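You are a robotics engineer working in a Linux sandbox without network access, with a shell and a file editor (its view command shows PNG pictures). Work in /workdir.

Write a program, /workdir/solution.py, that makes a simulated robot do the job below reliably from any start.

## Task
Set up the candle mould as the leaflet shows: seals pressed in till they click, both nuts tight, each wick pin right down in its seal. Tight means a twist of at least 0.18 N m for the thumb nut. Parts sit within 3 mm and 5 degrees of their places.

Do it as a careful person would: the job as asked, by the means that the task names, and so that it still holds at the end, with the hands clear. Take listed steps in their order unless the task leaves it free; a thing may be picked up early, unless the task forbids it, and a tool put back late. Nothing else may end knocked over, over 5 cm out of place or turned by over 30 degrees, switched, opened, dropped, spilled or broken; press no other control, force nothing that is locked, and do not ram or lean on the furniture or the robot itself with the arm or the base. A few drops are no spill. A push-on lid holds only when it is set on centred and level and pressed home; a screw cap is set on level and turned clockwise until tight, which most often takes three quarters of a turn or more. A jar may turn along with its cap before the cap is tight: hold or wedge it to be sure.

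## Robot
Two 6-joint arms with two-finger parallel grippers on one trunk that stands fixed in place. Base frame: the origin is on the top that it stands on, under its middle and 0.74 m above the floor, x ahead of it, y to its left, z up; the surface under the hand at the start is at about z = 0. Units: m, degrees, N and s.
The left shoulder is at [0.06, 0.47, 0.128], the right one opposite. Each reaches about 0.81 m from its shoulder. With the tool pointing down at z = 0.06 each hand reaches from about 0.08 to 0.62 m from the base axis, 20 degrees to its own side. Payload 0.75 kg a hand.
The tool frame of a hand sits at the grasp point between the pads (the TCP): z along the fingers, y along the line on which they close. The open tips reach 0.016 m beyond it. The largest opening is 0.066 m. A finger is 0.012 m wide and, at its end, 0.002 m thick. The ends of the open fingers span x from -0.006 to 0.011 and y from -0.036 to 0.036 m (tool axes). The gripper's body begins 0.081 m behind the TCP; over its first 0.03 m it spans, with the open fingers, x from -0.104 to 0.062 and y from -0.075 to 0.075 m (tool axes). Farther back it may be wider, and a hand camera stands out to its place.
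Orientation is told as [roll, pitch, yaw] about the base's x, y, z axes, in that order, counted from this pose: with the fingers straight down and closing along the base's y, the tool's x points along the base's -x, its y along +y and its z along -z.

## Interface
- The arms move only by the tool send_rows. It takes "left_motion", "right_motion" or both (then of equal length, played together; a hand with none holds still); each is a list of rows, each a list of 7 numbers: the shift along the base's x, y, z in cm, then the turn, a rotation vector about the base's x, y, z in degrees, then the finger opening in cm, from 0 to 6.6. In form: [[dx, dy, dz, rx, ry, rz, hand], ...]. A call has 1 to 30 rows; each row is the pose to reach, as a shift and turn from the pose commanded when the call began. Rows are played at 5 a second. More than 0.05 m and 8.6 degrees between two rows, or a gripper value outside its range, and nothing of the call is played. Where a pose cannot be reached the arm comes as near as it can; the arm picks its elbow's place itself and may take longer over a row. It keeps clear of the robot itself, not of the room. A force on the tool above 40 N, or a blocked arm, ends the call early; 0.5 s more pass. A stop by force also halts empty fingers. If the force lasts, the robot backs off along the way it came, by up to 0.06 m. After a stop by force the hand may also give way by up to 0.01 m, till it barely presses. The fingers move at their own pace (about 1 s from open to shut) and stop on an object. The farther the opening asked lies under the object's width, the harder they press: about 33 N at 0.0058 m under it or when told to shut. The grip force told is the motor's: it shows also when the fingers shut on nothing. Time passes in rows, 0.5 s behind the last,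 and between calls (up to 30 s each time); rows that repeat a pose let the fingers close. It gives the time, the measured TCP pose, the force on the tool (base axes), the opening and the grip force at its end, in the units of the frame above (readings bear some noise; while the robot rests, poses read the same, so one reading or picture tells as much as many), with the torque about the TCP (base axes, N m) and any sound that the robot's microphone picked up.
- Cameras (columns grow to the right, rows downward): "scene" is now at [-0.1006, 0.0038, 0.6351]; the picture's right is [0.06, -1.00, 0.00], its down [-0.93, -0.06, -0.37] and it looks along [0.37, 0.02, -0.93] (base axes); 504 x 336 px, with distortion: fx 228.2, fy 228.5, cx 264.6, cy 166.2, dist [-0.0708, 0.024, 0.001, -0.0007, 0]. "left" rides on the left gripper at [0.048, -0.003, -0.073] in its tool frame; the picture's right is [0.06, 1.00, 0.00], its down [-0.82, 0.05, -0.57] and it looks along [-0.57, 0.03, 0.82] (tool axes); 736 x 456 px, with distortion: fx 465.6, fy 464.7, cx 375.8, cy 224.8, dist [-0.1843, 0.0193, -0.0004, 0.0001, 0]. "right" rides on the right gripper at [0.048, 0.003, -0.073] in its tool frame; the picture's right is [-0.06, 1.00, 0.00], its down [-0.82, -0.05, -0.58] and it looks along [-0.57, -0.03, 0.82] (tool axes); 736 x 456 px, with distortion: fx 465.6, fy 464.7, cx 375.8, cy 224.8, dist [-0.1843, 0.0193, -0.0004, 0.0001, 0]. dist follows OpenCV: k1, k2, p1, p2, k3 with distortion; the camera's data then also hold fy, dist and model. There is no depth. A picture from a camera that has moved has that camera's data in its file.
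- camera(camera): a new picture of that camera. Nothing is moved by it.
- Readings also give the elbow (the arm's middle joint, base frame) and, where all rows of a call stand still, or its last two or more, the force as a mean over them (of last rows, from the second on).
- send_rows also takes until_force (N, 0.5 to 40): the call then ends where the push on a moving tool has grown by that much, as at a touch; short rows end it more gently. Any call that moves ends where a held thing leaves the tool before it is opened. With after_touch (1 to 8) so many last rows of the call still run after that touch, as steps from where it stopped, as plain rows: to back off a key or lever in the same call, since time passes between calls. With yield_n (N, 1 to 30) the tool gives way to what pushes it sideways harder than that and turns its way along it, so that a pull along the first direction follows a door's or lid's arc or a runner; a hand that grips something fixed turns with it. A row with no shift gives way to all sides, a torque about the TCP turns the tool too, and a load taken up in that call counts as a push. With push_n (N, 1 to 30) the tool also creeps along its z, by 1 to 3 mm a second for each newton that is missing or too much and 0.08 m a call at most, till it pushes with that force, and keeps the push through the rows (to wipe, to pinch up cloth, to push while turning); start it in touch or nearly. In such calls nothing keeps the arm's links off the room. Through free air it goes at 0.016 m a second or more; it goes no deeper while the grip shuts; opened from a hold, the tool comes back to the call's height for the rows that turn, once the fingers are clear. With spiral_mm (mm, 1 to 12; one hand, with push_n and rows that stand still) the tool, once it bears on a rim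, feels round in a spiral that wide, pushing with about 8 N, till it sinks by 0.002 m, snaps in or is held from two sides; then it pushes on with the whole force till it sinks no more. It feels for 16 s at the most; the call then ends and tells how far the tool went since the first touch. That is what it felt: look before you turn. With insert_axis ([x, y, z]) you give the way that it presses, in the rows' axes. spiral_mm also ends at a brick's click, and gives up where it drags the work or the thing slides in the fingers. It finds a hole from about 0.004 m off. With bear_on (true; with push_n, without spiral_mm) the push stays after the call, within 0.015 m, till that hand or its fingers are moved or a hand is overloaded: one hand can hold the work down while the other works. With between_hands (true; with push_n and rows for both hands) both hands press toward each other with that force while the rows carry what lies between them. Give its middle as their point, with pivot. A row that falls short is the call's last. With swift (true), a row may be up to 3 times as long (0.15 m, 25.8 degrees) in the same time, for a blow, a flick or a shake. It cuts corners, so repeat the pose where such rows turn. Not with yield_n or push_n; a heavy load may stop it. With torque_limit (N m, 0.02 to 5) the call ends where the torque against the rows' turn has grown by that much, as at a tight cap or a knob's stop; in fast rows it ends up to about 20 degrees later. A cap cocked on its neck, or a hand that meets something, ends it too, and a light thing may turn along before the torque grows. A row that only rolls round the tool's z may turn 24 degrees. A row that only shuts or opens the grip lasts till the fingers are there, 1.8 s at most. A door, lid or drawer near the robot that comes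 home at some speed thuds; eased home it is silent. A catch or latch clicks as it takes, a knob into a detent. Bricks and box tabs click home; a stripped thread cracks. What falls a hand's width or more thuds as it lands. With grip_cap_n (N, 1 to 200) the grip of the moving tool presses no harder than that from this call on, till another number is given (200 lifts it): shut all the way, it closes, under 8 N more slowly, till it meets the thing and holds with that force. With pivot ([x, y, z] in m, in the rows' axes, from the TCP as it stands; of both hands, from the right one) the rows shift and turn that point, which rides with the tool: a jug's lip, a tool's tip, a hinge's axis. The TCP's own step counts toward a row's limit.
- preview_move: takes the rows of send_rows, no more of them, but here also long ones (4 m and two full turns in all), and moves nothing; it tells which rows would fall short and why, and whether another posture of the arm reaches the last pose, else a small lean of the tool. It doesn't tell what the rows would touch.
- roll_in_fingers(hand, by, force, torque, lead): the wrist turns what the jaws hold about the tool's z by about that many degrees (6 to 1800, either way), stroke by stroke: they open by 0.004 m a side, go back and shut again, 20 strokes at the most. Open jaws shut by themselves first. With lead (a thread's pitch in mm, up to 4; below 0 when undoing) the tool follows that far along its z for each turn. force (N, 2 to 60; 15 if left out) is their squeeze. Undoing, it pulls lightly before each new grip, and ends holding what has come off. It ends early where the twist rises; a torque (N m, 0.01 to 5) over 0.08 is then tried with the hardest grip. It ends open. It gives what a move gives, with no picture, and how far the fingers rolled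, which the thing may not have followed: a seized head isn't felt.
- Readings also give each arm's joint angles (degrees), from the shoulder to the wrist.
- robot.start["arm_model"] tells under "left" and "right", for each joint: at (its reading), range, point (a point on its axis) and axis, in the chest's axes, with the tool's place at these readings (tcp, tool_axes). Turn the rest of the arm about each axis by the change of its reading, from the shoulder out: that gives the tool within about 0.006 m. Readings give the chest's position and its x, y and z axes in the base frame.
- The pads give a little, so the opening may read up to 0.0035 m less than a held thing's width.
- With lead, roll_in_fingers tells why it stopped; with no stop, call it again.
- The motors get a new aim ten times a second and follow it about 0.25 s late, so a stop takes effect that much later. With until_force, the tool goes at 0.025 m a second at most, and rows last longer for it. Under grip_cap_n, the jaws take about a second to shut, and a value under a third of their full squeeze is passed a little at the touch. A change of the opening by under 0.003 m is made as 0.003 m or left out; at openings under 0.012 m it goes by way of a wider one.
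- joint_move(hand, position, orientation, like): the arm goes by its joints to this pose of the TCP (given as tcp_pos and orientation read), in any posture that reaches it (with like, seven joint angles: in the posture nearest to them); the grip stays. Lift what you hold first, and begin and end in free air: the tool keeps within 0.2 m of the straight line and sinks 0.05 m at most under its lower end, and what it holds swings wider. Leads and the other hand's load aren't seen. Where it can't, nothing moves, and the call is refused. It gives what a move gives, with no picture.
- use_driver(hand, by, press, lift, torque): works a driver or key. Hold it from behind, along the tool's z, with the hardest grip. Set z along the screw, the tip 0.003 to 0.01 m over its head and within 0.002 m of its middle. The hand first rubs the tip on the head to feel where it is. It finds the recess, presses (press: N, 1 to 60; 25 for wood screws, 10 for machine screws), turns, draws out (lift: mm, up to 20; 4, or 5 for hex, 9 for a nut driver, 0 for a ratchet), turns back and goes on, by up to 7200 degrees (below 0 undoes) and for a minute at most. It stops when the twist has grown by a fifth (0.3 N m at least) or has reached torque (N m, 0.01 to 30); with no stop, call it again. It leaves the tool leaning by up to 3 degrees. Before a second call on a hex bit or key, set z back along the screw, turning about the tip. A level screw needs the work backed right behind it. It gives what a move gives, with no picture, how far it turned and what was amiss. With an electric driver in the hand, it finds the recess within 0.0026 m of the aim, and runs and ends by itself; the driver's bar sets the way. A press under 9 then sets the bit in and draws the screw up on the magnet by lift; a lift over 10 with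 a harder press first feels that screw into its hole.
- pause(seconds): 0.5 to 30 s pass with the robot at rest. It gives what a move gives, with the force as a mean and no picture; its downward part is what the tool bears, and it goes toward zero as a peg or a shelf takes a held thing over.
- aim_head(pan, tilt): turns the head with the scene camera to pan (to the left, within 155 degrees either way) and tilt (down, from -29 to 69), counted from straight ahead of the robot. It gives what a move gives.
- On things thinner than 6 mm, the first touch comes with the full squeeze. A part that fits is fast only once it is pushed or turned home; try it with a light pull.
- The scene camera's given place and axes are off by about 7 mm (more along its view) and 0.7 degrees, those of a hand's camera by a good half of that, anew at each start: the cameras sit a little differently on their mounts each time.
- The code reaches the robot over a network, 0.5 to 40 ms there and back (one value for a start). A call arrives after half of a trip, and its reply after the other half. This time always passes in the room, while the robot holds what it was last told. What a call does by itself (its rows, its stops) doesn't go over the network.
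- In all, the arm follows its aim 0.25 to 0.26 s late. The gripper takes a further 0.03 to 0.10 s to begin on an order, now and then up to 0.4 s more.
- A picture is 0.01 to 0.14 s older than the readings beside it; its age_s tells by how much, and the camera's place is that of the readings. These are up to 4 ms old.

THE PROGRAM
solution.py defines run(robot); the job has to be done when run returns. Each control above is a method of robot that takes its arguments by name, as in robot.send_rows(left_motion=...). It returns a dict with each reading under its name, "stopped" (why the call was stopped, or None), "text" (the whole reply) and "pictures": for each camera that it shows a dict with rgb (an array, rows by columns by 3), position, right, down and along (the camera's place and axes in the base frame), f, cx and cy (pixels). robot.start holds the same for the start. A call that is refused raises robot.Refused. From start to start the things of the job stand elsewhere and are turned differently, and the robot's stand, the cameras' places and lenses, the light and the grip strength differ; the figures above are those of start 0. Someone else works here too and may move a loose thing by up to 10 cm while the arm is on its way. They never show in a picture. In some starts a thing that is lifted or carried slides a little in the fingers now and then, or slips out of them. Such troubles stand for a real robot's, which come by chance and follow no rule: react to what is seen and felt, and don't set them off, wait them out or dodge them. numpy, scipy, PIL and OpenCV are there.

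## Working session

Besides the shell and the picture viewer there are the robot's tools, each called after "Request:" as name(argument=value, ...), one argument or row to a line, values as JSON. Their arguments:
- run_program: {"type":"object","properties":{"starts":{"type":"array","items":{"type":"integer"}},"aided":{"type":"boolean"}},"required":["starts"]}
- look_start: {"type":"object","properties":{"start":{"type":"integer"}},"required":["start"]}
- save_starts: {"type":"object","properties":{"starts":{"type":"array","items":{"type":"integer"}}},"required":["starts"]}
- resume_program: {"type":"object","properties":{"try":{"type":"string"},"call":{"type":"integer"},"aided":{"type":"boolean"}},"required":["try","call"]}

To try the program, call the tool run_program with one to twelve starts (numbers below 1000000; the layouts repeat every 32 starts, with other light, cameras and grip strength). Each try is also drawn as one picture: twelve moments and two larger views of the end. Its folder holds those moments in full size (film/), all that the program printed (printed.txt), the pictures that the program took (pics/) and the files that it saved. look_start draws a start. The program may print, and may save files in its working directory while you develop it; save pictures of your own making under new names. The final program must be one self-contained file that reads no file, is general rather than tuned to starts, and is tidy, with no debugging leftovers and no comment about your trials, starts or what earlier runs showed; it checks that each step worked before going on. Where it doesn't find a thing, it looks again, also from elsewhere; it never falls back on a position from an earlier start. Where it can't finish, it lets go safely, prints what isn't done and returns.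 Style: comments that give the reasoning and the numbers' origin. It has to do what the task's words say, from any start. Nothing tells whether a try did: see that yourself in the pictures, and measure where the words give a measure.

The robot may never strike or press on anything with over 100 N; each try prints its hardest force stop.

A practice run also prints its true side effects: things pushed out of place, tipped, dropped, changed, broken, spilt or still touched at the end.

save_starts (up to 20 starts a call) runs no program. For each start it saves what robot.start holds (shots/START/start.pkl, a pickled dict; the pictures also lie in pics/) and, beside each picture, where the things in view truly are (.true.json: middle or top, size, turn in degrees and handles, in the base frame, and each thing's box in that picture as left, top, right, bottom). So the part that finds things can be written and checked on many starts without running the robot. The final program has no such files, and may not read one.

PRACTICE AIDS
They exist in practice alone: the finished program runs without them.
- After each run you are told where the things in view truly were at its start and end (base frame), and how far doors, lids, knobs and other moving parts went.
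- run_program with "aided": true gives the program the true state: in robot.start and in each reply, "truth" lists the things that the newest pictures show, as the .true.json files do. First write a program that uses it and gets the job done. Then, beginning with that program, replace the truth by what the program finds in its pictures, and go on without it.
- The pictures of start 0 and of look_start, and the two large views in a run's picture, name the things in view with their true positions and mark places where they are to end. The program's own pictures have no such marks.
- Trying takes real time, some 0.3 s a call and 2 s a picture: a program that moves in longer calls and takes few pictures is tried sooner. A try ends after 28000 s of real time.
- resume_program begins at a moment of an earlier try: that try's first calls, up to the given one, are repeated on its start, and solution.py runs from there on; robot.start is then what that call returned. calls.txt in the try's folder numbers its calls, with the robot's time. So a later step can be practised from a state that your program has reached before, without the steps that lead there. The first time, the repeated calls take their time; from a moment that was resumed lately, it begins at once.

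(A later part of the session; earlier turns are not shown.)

Request:
run_program(
  starts=[18,26,27,28,29,31,52,57,62,35],
  aided=true,
)

```text
start 18: the program ran to its end; ended at 1179 s after 682 calls; force stops 0; side effects: none; picture: runs/036_start18/film.png
truly, at the start (base frame, m): small mould tube middle [0.384, -0.027, 0.038], turned 87.0 degrees; medium mould tube middle [0.378, 0.384, 0.038], turned -108.0 degrees; large mould tube middle [0.067, 0.202, 0.038], turned -98.0 degrees; pouring pan middle [0.07, -0.142, 0.011], turned -168.0 degrees; wick bridge middle [0.277, -0.274, 0.008], turned -98.0 degrees; wick pin middle [0.386, 0.284, 0.072], turned -90.0 degrees; wick pin middle [0.386, 0.24, 0.072], turned -90.0 degrees; wick pin middle [0.386, 0.194, 0.072], turned -90.0 degrees; small seal middle [0.308, 0.241, 0.014], turned -22.0 degrees; medium seal middle [0.21, 0.396, 0.014], turned 107.0 degrees; large seal middle [0.126, 0.042, 0.014], turned 77.0 degrees; thumb nut middle [0.38, -0.203, 0.008], turned 7.0 degrees; thumb nut middle [0.418, -0.357, 0.008], turned -48.0 degrees; mould base middle [0.255, -0.03, 0.076], turned -90.0 degrees; mould leaflet middle [0.542, 0.006, 0.133], turned -84.0 degrees
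truly, at the end (base frame, m): small mould tube middle [0.253, 0.026, 0.069], turned 100.0 degrees; medium mould tube middle [0.254, -0.022, 0.069], turned -173.0 degrees; large mould tube middle [0.255, -0.079, 0.069], turned -44.0 degrees; pouring pan middle [0.254, -0.029, 0.112], turned -90.0 degrees; wick bridge middle [0.254, -0.03, 0.131], turned -90.0 degrees; wick pin middle [0.254, -0.08, 0.092], turned -95.0 degrees; wick pin middle [0.253, 0.026, 0.092], turned -47.0 degrees; wick pin middle [0.254, -0.023, 0.092], turned 113.0 degrees; small seal middle [0.253, 0.026, 0.029], turned 66.0 degrees; medium seal middle [0.254, -0.023, 0.029], turned 13.0 degrees; large seal middle [0.254, -0.08, 0.029], turned 140.0 degrees; thumb nut middle [0.255, -0.128, 0.147], turned -12.0 degrees; thumb nut middle [0.253, 0.068, 0.147], turned -99.0 degrees; amber pane middle [0.335, -0.56, 0.044], turned 0.0 degrees; grooved post middle [0.205, -0.561, 0.055], turned 90.0 degrees; amber pane middle [0.335, -0.608, 0.044], turned 0.0 degrees
The mould is set up.
real 2480 cpu 106 calls 683

start 26: the program ran to its end; ended at 1116 s after 691 calls; force stops 0; side effects: none; picture: runs/036_start26/film.png
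truly, at the start (base frame, m): small mould tube middle [0.468, -0.033, 0.038], turned 26.0 degrees; medium mould tube middle [0.199, 0.138, 0.038], turned -4.0 degrees; large mould tube middle [0.319, 0.325, 0.038], turned -167.0 degrees; pouring pan middle [0.2, -0.268, 0.011], turned 26.0 degrees; wick bridge middle [0.423, -0.241, 0.008], turned -62.0 degrees; wick pin middle [0.436, 0.384, 0.072], turned -90.0 degrees; wick pin middle [0.436, 0.34, 0.072], turned -90.0 degrees; wick pin middle [0.436, 0.294, 0.072], turned -90.0 degrees; small seal middle [0.164, 0.257, 0.014], turned -106.0 degrees; medium seal middle [0.275, 0.428, 0.014], turned 30.0 degrees; large seal middle [0.128, 0.087, 0.014], turned 171.0 degrees; thumb nut middle [0.468, 0.045, 0.008], turned -144.0 degrees; thumb nut middle [0.304, -0.102, 0.008], turned 102.0 degrees; mould base middle [0.305, 0.07, 0.076], turned -90.0 degrees; mould leaflet middle [0.607, 0.047, 0.133], turned -90.0 degrees; grooved post middle [0.255, -0.461, 0.055], turned 90.0 degrees
truly, at the end (base frame, m): small mould tube middle [0.305, 0.126, 0.069], turned 43.0 degrees; medium mould tube middle [0.305, 0.077, 0.069], turned 0.0 degrees; large mould tube middle [0.305, 0.02, 0.069], turned 138.0 degrees; pouring pan middle [0.305, 0.07, 0.112], turned -90.0 degrees; wick bridge middle [0.304, 0.07, 0.131], turned -90.0 degrees; wick pin middle [0.305, 0.019, 0.093], turned -121.0 degrees; wick pin middle [0.305, 0.125, 0.092], turned -90.0 degrees; wick pin middle [0.304, 0.077, 0.092], turned 122.0 degrees; small seal middle [0.305, 0.126, 0.029], turned -93.0 degrees; medium seal middle [0.305, 0.077, 0.029], turned -18.0 degrees; large seal middle [0.305, 0.02, 0.029], turned -172.0 degrees;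 thumb nut middle [0.305, 0.168, 0.147], turned 171.0 degrees; thumb nut middle [0.305, -0.028, 0.147], turned 106.0 degrees; grooved post middle [0.255, -0.461, 0.055], turned 90.0 degrees; grooved post middle [0.255, -0.507, 0.055], turned 90.0 degrees; grooved post middle [0.255, -0.553, 0.055], turned 90.0 degrees
medium tube: the medium tube was not where it had been seen
The mould is set up.
real 2383 cpu 92 calls 692

start 27: the program ran to its end; ended at 1143 s after 666 calls; force stops 0; side effects: none; picture: runs/036_start27/film.png
truly, at the start (base frame, m): small mould tube middle [0.406, 0.094, 0.038], turned -139.0 degrees; medium mould tube middle [0.42, 0.199, 0.038], turned 86.0 degrees; large mould tube middle [0.365, 0.508, 0.038], turned 25.0 degrees; pouring pan middle [0.192, -0.236, 0.011], turned -95.0 degrees; wick bridge middle [0.382, -0.232, 0.008], turned -86.0 degrees; wick pin middle [0.436, 0.384, 0.072], turned -90.0 degrees; wick pin middle [0.436, 0.34, 0.072], turned -90.0 degrees; wick pin middle [0.436, 0.294, 0.072], turned -90.0 degrees; small seal middle [0.151, 0.278, 0.014], turned -51.0 degrees; medium seal middle [0.34, 0.403, 0.014], turned -136.0 degrees; large seal middle [0.14, 0.186, 0.014], turned -77.0 degrees; thumb nut middle [0.475, -0.083, 0.008], turned -48.0 degrees; thumb nut middle [0.444, -0.201, 0.008], turned -175.0 degrees; mould base middle [0.305, 0.07, 0.076], turned -90.0 degrees; mould leaflet middle [0.594, 0.171, 0.133], turned -89.0 degrees
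truly, at the end (base frame, m): small mould tube middle [0.305, 0.126, 0.069], turned -139.0 degrees; medium mould tube middle [0.304, 0.077, 0.069], turned 56.0 degrees; large mould tube middle [0.304, 0.02, 0.069], turned -65.0 degrees; pouring pan middle [0.305, 0.069, 0.112], turned -90.0 degrees; wick bridge middle [0.304, 0.07, 0.131], turned -91.0 degrees; wick pin middle [0.305, 0.125, 0.092], turned -81.0 degrees; wick pin middle [0.305, 0.076, 0.092], turned 86.0 degrees; wick pin middle [0.304, 0.019, 0.092], turned 57.0 degrees; small seal middle [0.305, 0.126, 0.029], turned -93.0 degrees; medium seal middle [0.305, 0.077, 0.029], turned 138.0 degrees; large seal middle [0.304, 0.02, 0.029], turned -40.0 degrees; thumb nut middle [0.304, -0.028, 0.147], turned -81.0 degrees; thumb nut middle [0.305, 0.168, 0.147], turned -12.0 degrees; grooved post middle [0.255, -0.461, 0.055], turned 90.0 degrees; grooved post middle [0.255, -0.507, 0.055], turned 90.0 degrees; grooved post middle [0.255, -0.553, 0.055], turned 90.0 degrees
  [64] stopped in row 6 (left hand): the held thing left the tool; the commanded pose is now the measured one
small seal: the left arm was stopped
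The mould is set up.
real 2422 cpu 95 calls 667

start 28: the program ran to its end; ended at 821 s after 427 calls; force stops 0; side effects: none; picture: runs/036_start28/film.png
truly, at the start (base frame, m): small mould tube middle [0.369, 0.323, 0.038], turned -147.0 degrees; medium mould tube middle [0.462, 0.081, 0.038], turned 15.0 degrees; large mould tube middle [0.178, 0.259, 0.038], turned -92.0 degrees; pouring pan middle [0.117, -0.1, 0.011], turned -103.0 degrees; wick bridge middle [0.265, -0.307, 0.008], turned -121.0 degrees; wick pin middle [0.436, 0.284, 0.072], turned -90.0 degrees; wick pin middle [0.436, 0.24, 0.072], turned -90.0 degrees; wick pin middle [0.436, 0.194, 0.072], turned -90.0 degrees; small seal middle [0.363, 0.139, 0.014], turned -20.0 degrees; medium seal middle [0.168, 0.35, 0.014], turned 76.0 degrees; large seal middle [0.163, 0.118, 0.014], turned -104.0 degrees; thumb nut middle [0.397, -0.152, 0.008], turned 165.0 degrees; thumb nut middle [0.462, -0.246, 0.008], turned 110.0 degrees; mould base middle [0.305, -0.03, 0.076], turned -90.0 degrees; mould leaflet middle [0.625, 0.001, 0.133], turned -91.0 degrees
truly, at the end (base frame, m): small mould tube middle [0.305, 0.026, 0.069], turned 146.0 degrees; medium mould tube middle [0.305, -0.023, 0.069], turned -33.0 degrees; large mould tube middle [0.305, -0.08, 0.069], turned -53.0 degrees; pouring pan middle [0.305, -0.03, 0.112], turned -90.0 degrees; wick bridge middle [0.305, -0.031, 0.131], turned -90.0 degrees; wick pin middle [0.436, 0.284, 0.072], turned -90.0 degrees; wick pin middle [0.436, 0.24, 0.072], turned -90.0 degrees; wick pin middle [0.436, 0.194, 0.072], turned -90.0 degrees; small seal middle [0.305, 0.026, 0.029], turned 32.0 degrees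; medium seal middle [0.305, -0.023, 0.029], turned -175.0 degrees; large seal middle [0.305, -0.08, 0.029], turned -70.0 degrees; thumb nut middle [0.305, -0.128, 0.148], turned 73.0 degrees; thumb nut middle [0.444, -0.16, 0.014], turned -104.0 degrees; grooved post middle [0.255, -0.561, 0.055], turned 90.0 degrees; grooved post middle [0.255, -0.607, 0.055], turned 90.0 degrees; amber pane middle [0.385, -0.56, 0.044], turned 0.0 degrees
  [383] stopped in row 11 (right hand): the held thing left the tool; the commanded pose is now the measured one
  [383] heard thud
nut: the right arm was stopped
Stopped: not found: nut. Steps not done: nut, tightening, pin.
real 1495 cpu 109 calls 428

start 29: the program ran to its end; ended at 1084 s after 672 calls; force stops 0; side effects: none; picture: runs/036_start29/film.png
truly, at the start (base frame, m): small mould tube middle [0.408, 0.105, 0.038], turned 103.0 degrees; medium mould tube middle [0.411, 0.21, 0.038], turned -31.0 degrees; large mould tube middle [0.341, 0.314, 0.038], turned -2.0 degrees; pouring pan middle [0.107, -0.246, 0.011], turned -75.0 degrees; wick bridge middle [0.303, -0.215, 0.008], turned -99.0 degrees; wick pin middle [0.436, 0.384, 0.072], turned -90.0 degrees; wick pin middle [0.436, 0.34, 0.072], turned -90.0 degrees; wick pin middle [0.436, 0.294, 0.072], turned -90.0 degrees; small seal middle [0.227, 0.347, 0.014], turned 59.0 degrees; medium seal middle [0.26, 0.535, 0.014], turned 79.0 degrees; large seal middle [0.16, 0.143, 0.014], turned -117.0 degrees; thumb nut middle [0.383, 0.019, 0.008], turned -8.0 degrees; thumb nut middle [0.491, -0.106, 0.008], turned 46.0 degrees; mould base middle [0.305, 0.07, 0.076], turned -90.0 degrees; mould leaflet middle [0.576, 0.177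, 0.133], turned -90.0 degrees
truly, at the end (base frame, m): small mould tube middle [0.305, 0.126, 0.069], turned 102.0 degrees; medium mould tube middle [0.305, 0.077, 0.069], turned -50.0 degrees; large mould tube middle [0.304, 0.02, 0.069], turned -56.0 degrees; pouring pan middle [0.304, 0.07, 0.112], turned -90.0 degrees; wick bridge middle [0.304, 0.07, 0.131], turned -90.0 degrees; wick pin middle [0.304, 0.02, 0.093], turned -119.0 degrees; wick pin middle [0.304, 0.126, 0.093], turned -83.0 degrees; wick pin middle [0.304, 0.077, 0.092], turned 125.0 degrees; small seal middle [0.304, 0.126, 0.029], turned -62.0 degrees; medium seal middle [0.305, 0.077, 0.029], turned 1.0 degrees; large seal middle [0.305, 0.02, 0.029], turned -99.0 degrees; thumb nut middle [0.304, 0.168, 0.147], turned -54.0 degrees; thumb nut middle [0.305, -0.028, 0.147], turned 57.0 degrees; grooved post middle [0.255, -0.461, 0.055], turned 90.0 degrees; grooved post middle [0.255, -0.507, 0.055], turned 90.0 degrees; grooved post middle [0.255, -0.553, 0.055], turned 90.0 degrees
small seal: the small seal was not where it had been seen
The mould is set up.
real 2315 cpu 102 calls 673

start 31: the program ran to its end; ended at 1134 s after 663 calls; force stops 0; side effects: none; picture: runs/036_start31/film.png
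truly, at the start (base frame, m): small mould tube middle [0.368, 0.233, 0.038], turned -3.0 degrees; medium mould tube middle [0.41, -0.067, 0.038], turned 7.0 degrees; large mould tube middle [0.503, 0.265, 0.038], turned 16.0 degrees; pouring pan middle [0.138, -0.206, 0.011], turned -136.0 degrees; wick bridge middle [0.387, -0.322, 0.008], turned -90.0 degrees; wick pin middle [0.436, 0.284, 0.072], turned -90.0 degrees; wick pin middle [0.436, 0.24, 0.072], turned -90.0 degrees; wick pin middle [0.436, 0.194, 0.072], turned -90.0 degrees; small seal middle [0.164, 0.159, 0.014], turned -25.0 degrees; medium seal middle [0.268, 0.248, 0.014], turned 55.0 degrees; large seal middle [0.261, 0.136, 0.014], turned -80.0 degrees; thumb nut middle [0.455, -0.251, 0.008], turned 4.0 degrees; thumb nut middle [0.455, -0.341, 0.008], turned -42.0 degrees; mould base middle [0.305, -0.03, 0.076], turned -90.0 degrees; mould leaflet middle [0.596, -0.066, 0.133], turned -88.0 degrees
truly, at the end (base frame, m): small mould tube middle [0.305, 0.026, 0.069], turned -80.0 degrees; medium mould tube middle [0.305, -0.023, 0.069], turned 31.0 degrees; large mould tube middle [0.304, -0.08, 0.069], turned 75.0 degrees; pouring pan middle [0.305, -0.031, 0.112], turned -90.0 degrees; wick bridge middle [0.305, -0.031, 0.131], turned -90.0 degrees; wick pin middle [0.305, -0.081, 0.092], turned -114.0 degrees; wick pin middle [0.305, -0.023, 0.092], turned -88.0 degrees; wick pin middle [0.305, 0.025, 0.092], turned -44.0 degrees; small seal middle [0.305, 0.026, 0.029], turned -94.0 degrees; medium seal middle [0.305, -0.023, 0.029], turned 44.0 degrees; large seal middle [0.305, -0.08, 0.029], turned -69.0 degrees; thumb nut middle [0.305, -0.128, 0.147], turned -11.0 degrees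; thumb nut middle [0.305, 0.068, 0.147], turned 143.0 degrees; grooved post middle [0.255, -0.561, 0.055], turned 90.0 degrees; grooved post middle [0.255, -0.607, 0.055], turned 90.0 degrees; amber pane middle [0.385, -0.56, 0.044], turned 0.0 degrees
The mould is set up.
real 2401 cpu 85 calls 664

start 52: the program ran to its end; ended at 1143 s after 662 calls; force stops 0; side effects: none; picture: runs/036_start52/film.png
truly, at the start (base frame, m): small mould tube middle [0.18, -0.104, 0.038], turned 65.0 degrees; medium mould tube middle [0.517, 0.297, 0.038], turned -65.0 degrees; large mould tube middle [0.127, 0.263, 0.038], turned 81.0 degrees; pouring pan middle [0.174, -0.275, 0.011], turned 103.0 degrees; wick bridge middle [0.317, -0.297, 0.008], turned -66.0 degrees; wick pin middle [0.436, 0.284, 0.072], turned -90.0 degrees; wick pin middle [0.436, 0.24, 0.072], turned -90.0 degrees; wick pin middle [0.436, 0.194, 0.072], turned -90.0 degrees; small seal middle [0.35, 0.294, 0.014], turned -113.0 degrees; medium seal middle [0.239, 0.359, 0.014], turned -125.0 degrees; large seal middle [0.282, 0.196, 0.014], turned 105.0 degrees; thumb nut middle [0.397, -0.059, 0.008], turned -20.0 degrees; thumb nut middle [0.413, -0.317, 0.008], turned -3.0 degrees; mould base middle [0.305, -0.03, 0.076], turned -90.0 degrees; mould leaflet middle [0.587, -0.017, 0.133], turned -86.0 degrees
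truly, at the end (base frame, m): small mould tube middle [0.304, 0.026, 0.069], turned 58.0 degrees; medium mould tube middle [0.304, -0.023, 0.069], turned -138.0 degrees; large mould tube middle [0.304, -0.08, 0.069], turned 154.0 degrees; pouring pan middle [0.304, -0.031, 0.112], turned -91.0 degrees; wick bridge middle [0.304, -0.031, 0.131], turned -91.0 degrees; wick pin middle [0.303, -0.081, 0.092], turned -112.0 degrees; wick pin middle [0.304, -0.024, 0.092], turned -103.0 degrees; wick pin middle [0.304, 0.025, 0.092], turned -48.0 degrees; small seal middle [0.305, 0.026, 0.029], turned -28.0 degrees; medium seal middle [0.304, -0.023, 0.029], turned -157.0 degrees; large seal middle [0.304, -0.08, 0.029], turned 110.0 degrees; thumb nut middle [0.305, 0.068, 0.147], turned -69.0 degrees; thumb nut middle [0.303, -0.128, 0.147], turned -18.0 degrees; grooved post middle [0.255, -0.561, 0.055], turned 90.0 degrees; grooved post middle [0.255, -0.607, 0.055], turned 90.0 degrees; amber pane middle [0.385, -0.56, 0.044], turned 0.0 degrees
The mould is set up.
real 2472 cpu 122 calls 663

start 57: the program ran to its end; ended at 1082 s after 639 calls; force stops 0; side effects: none; picture: runs/036_start57/film.png
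truly, at the start (base frame, m): small mould tube middle [0.462, 0.096, 0.038], turned 153.0 degrees; medium mould tube middle [0.168, 0.233, 0.038], turned 96.0 degrees; large mould tube middle [0.232, 0.383, 0.038], turned 7.0 degrees; pouring pan middle [0.128, 0.047, 0.011], turned -104.0 degrees; wick bridge middle [0.293, -0.182, 0.008], turned -65.0 degrees; wick pin middle [0.436, 0.384, 0.072], turned -90.0 degrees; wick pin middle [0.436, 0.34, 0.072], turned -90.0 degrees; wick pin middle [0.436, 0.294, 0.072], turned -90.0 degrees; small seal middle [0.424, 0.219, 0.014], turned 161.0 degrees; medium seal middle [0.412, 0.492, 0.014], turned 84.0 degrees; large seal middle [0.251, 0.248, 0.014], turned -78.0 degrees; thumb nut middle [0.455, -0.033, 0.008], turned 102.0 degrees; thumb nut middle [0.438, -0.193, 0.008], turned -58.0 degrees; grooved post middle [0.255, -0.461, 0.055], turned 90.0 degrees; grooved post middle [0.255, -0.507, 0.055], turned 90.0 degrees; grooved post middle [0.255, -0.553, 0.055], turned 90.0 degrees
truly, at the end (base frame, m): small mould tube middle [0.305, 0.126, 0.069], turned -136.0 degrees; medium mould tube middle [0.305, 0.077, 0.069], turned 96.0 degrees; large mould tube middle [0.305, 0.02, 0.069], turned -52.0 degrees; pouring pan middle [0.305, 0.071, 0.112], turned -90.0 degrees; wick bridge middle [0.305, 0.069, 0.131], turned -90.0 degrees; wick pin middle [0.305, 0.019, 0.093], turned 146.0 degrees; wick pin middle [0.305, 0.125, 0.092], turned -77.0 degrees; wick pin middle [0.305, 0.077, 0.092], turned 125.0 degrees; small seal middle [0.305, 0.126, 0.029], turned 147.0 degrees; medium seal middle [0.305, 0.077, 0.029], turned 54.0 degrees; large seal middle [0.305, 0.02, 0.029], turned -40.0 degrees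; thumb nut middle [0.305, 0.168, 0.147], turned 79.0 degrees; thumb nut middle [0.305, -0.028, 0.147], turned -69.0 degrees; grooved post middle [0.255, -0.461, 0.055], turned 90.0 degrees; grooved post middle [0.255, -0.507, 0.055], turned 90.0 degrees; grooved post middle [0.255, -0.553, 0.055], turned 90.0 degrees
The mould is set up.
real 2348 cpu 99 calls 640

start 62: the program ran to its end; ended at 1215 s after 688 calls; force stops 0; side effects: none; picture: runs/036_start62/film.png
truly, at the start (base frame, m): small mould tube middle [0.384, 0.155, 0.038], turned 105.0 degrees; medium mould tube middle [0.406, 0.404, 0.038], turned -169.0 degrees; large mould tube middle [0.514, 0.299, 0.038], turned 34.0 degrees; pouring pan middle [0.113, -0.246, 0.011], turned -8.0 degrees; wick bridge middle [0.266, -0.352, 0.008], turned -87.0 degrees; wick pin middle [0.436, 0.285, 0.072], turned -90.0 degrees; wick pin middle [0.436, 0.24, 0.072], turned -90.0 degrees; wick pin middle [0.436, 0.195, 0.072], turned -90.0 degrees; small seal middle [0.232, 0.221, 0.014], turned 74.0 degrees; medium seal middle [0.253, 0.415, 0.014], turned -89.0 degrees; large seal middle [0.209, 0.122, 0.014], turned -163.0 degrees; thumb nut middle [0.326, -0.193, 0.008], turned -74.0 degrees; thumb nut middle [0.347, -0.299, 0.008], turned -50.0 degrees; mould base middle [0.305, -0.03, 0.076], turned -90.0 degrees; mould leaflet middle [0.581, 0.014, 0.133], turned -85.0 degrees
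truly, at the end (base frame, m): small mould tube middle [0.305, 0.026, 0.069], turned 104.0 degrees; medium mould tube middle [0.306, -0.023, 0.069], turned -66.0 degrees; large mould tube middle [0.306, -0.08, 0.069], turned 18.0 degrees; pouring pan middle [0.305, -0.03, 0.112], turned -90.0 degrees; wick bridge middle [0.305, -0.031, 0.131], turned -90.0 degrees; wick pin middle [0.306, -0.081, 0.092], turned -107.0 degrees; wick pin middle [0.306, -0.024, 0.092], turned -88.0 degrees; wick pin middle [0.305, 0.026, 0.092], turned -87.0 degrees; small seal middle [0.305, 0.026, 0.029], turned -16.0 degrees; medium seal middle [0.306, -0.023, 0.029], turned -134.0 degrees; large seal middle [0.306, -0.08, 0.029], turned -151.0 degrees; thumb nut middle [0.305, 0.068, 0.147], turned -34.0 degrees; thumb nut middle [0.306, -0.128, 0.147], turned -66.0 degrees; grooved post middle [0.255, -0.561, 0.055], turned 90.0 degrees; grooved post middle [0.255, -0.607, 0.055], turned 90.0 degrees; amber pane middle [0.385, -0.56, 0.044], turned 0.0 degrees
  [161] stopped in row 8 (left hand): the held thing left the tool; the commanded pose is now the measured one
medium tube: the left arm was stopped
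large tube: the large tube was not where it had been seen
The mould is set up.
real 2521 cpu 129 calls 689

start 35: the program ran to its end; ended at 1294 s after 691 calls; force stops 0; side effects: none; picture: runs/036_start35/film.png
truly, at the start (base frame, m): small mould tube middle [0.186, -0.037, 0.038], turned 42.0 degrees; medium mould tube middle [0.362, 0.322, 0.038], turned -71.0 degrees; large mould tube middle [0.504, 0.338, 0.038], turned -180.0 degrees; pouring pan middle [0.093, -0.201, 0.011], turned -63.0 degrees; wick bridge middle [0.332, -0.279, 0.008], turned -75.0 degrees; wick pin middle [0.436, 0.285, 0.072], turned -90.0 degrees; wick pin middle [0.436, 0.24, 0.072], turned -90.0 degrees; wick pin middle [0.436, 0.195, 0.072], turned -90.0 degrees; small seal middle [0.366, 0.173, 0.014], turned -88.0 degrees; medium seal middle [0.278, 0.397, 0.014], turned 4.0 degrees; large seal middle [0.257, 0.154, 0.014], turned 137.0 degrees; thumb nut middle [0.432, -0.175, 0.008], turned 72.0 degrees; thumb nut middle [0.407, -0.365, 0.008], turned -162.0 degrees; mould base middle [0.305, -0.03, 0.076], turned -90.0 degrees; mould leaflet middle [0.604, 0.032, 0.133], turned -89.0 degrees
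truly, at the end (base frame, m): small mould tube middle [0.304, 0.027, 0.068], turned -25.0 degrees; medium mould tube middle [0.304, -0.022, 0.069], turned -137.0 degrees; large mould tube middle [0.304, -0.079, 0.069], turned 167.0 degrees; pouring pan middle [0.304, -0.03, 0.112], turned -90.0 degrees; wick bridge middle [0.304, -0.03, 0.131], turned -90.0 degrees; wick pin middle [0.304, -0.08, 0.093], turned -104.0 degrees; wick pin middle [0.304, -0.023, 0.092], turned -106.0 degrees; wick pin middle [0.304, 0.026, 0.092], turned -42.0 degrees; small seal middle [0.304, 0.027, 0.029], turned -34.0 degrees; medium seal middle [0.305, -0.023, 0.029], turned -38.0 degrees; large seal middle [0.305, -0.08, 0.029], turned 111.0 degrees; thumb nut middle [0.305, -0.128, 0.147], turned 70.0 degrees; thumb nut middle [0.305, 0.068, 0.147], turned -14.0 degrees; grooved post middle [0.255, -0.561, 0.055], turned 90.0 degrees; grooved post middle [0.255, -0.607, 0.055], turned 90.0 degrees; amber pane middle [0.385, -0.56, 0.044], turned 0.0 degrees
large seal: the fingers did not close on the large seal
The mould is set up.
real 2543 cpu 185 calls 692
```

```bash
cd /workdir; ls; wc -l src/*.py; ls dev | head -100; ls -d tries/* 2>/dev/null | tail -15
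```

```text
build.py
dev
mont.py
pics
runs
sheet.py
shots
solution.py
src
src_old1
src_old2
src_old3
src_old4
src_old5
src_old6
src_old7
start0
v
   186 src/m1_math.py
   288 src/m2_shapes.py
   245 src/m3_arm.py
    80 src/m4_plan.py
   318 src/m5_see.py
   110 src/m6_eyes.py
   126 src/m7_search.py
   299 src/m8_bench.py
   609 src/m9_job.py
  2261 total
aid.py
an.py
c1.py
c2.py
c3.py
c4.py
c5.py
c6.py
cal020.pkl
cal3.pkl
calib.pkl
chk.py
chk2.py
d1.py
devtail.py
ds.py
e1.py
e2.py
e3.py
e30.py
e31.py
e32.py
e33.py
ed.py
explib.py
feas.py
fing0.py
fing1.py
fitbase.py
fiterr.py
fric.py
fric2.py
fs.py
geo1.py
h1.py
h2.py
h3.py
h4.py
hull.py
kfit.py
kin.py
lagfit.py
lib.py
mk.py
ms.py
mv.py
nc.py
nc2.py
nc3.py
nm.py
nu.py
nv.py
o1.py
off.py
p1.py
p1a.txt
p1b.txt
p2.py
plot.py
probe.pkl
probe.py
probe2.py
probe3.py
r1.py
r2.py
r3.py
r4.py
r5.py
r6.py
r7.py
r8.py
rs.py
s1.py
s2.py
s3.py
s4.py
s5.py
s6.py
s7.py
s8.py
s9.py
sights.pkl
sl.py
st.py
state.pkl
t.py
t1.py
t2.py
t3.py
t4.py
t4b.py
t5.py
t6.py
tr.py
truth.pkl
vis0.py
x1.py
x10.py
x11.py
x12.py
```

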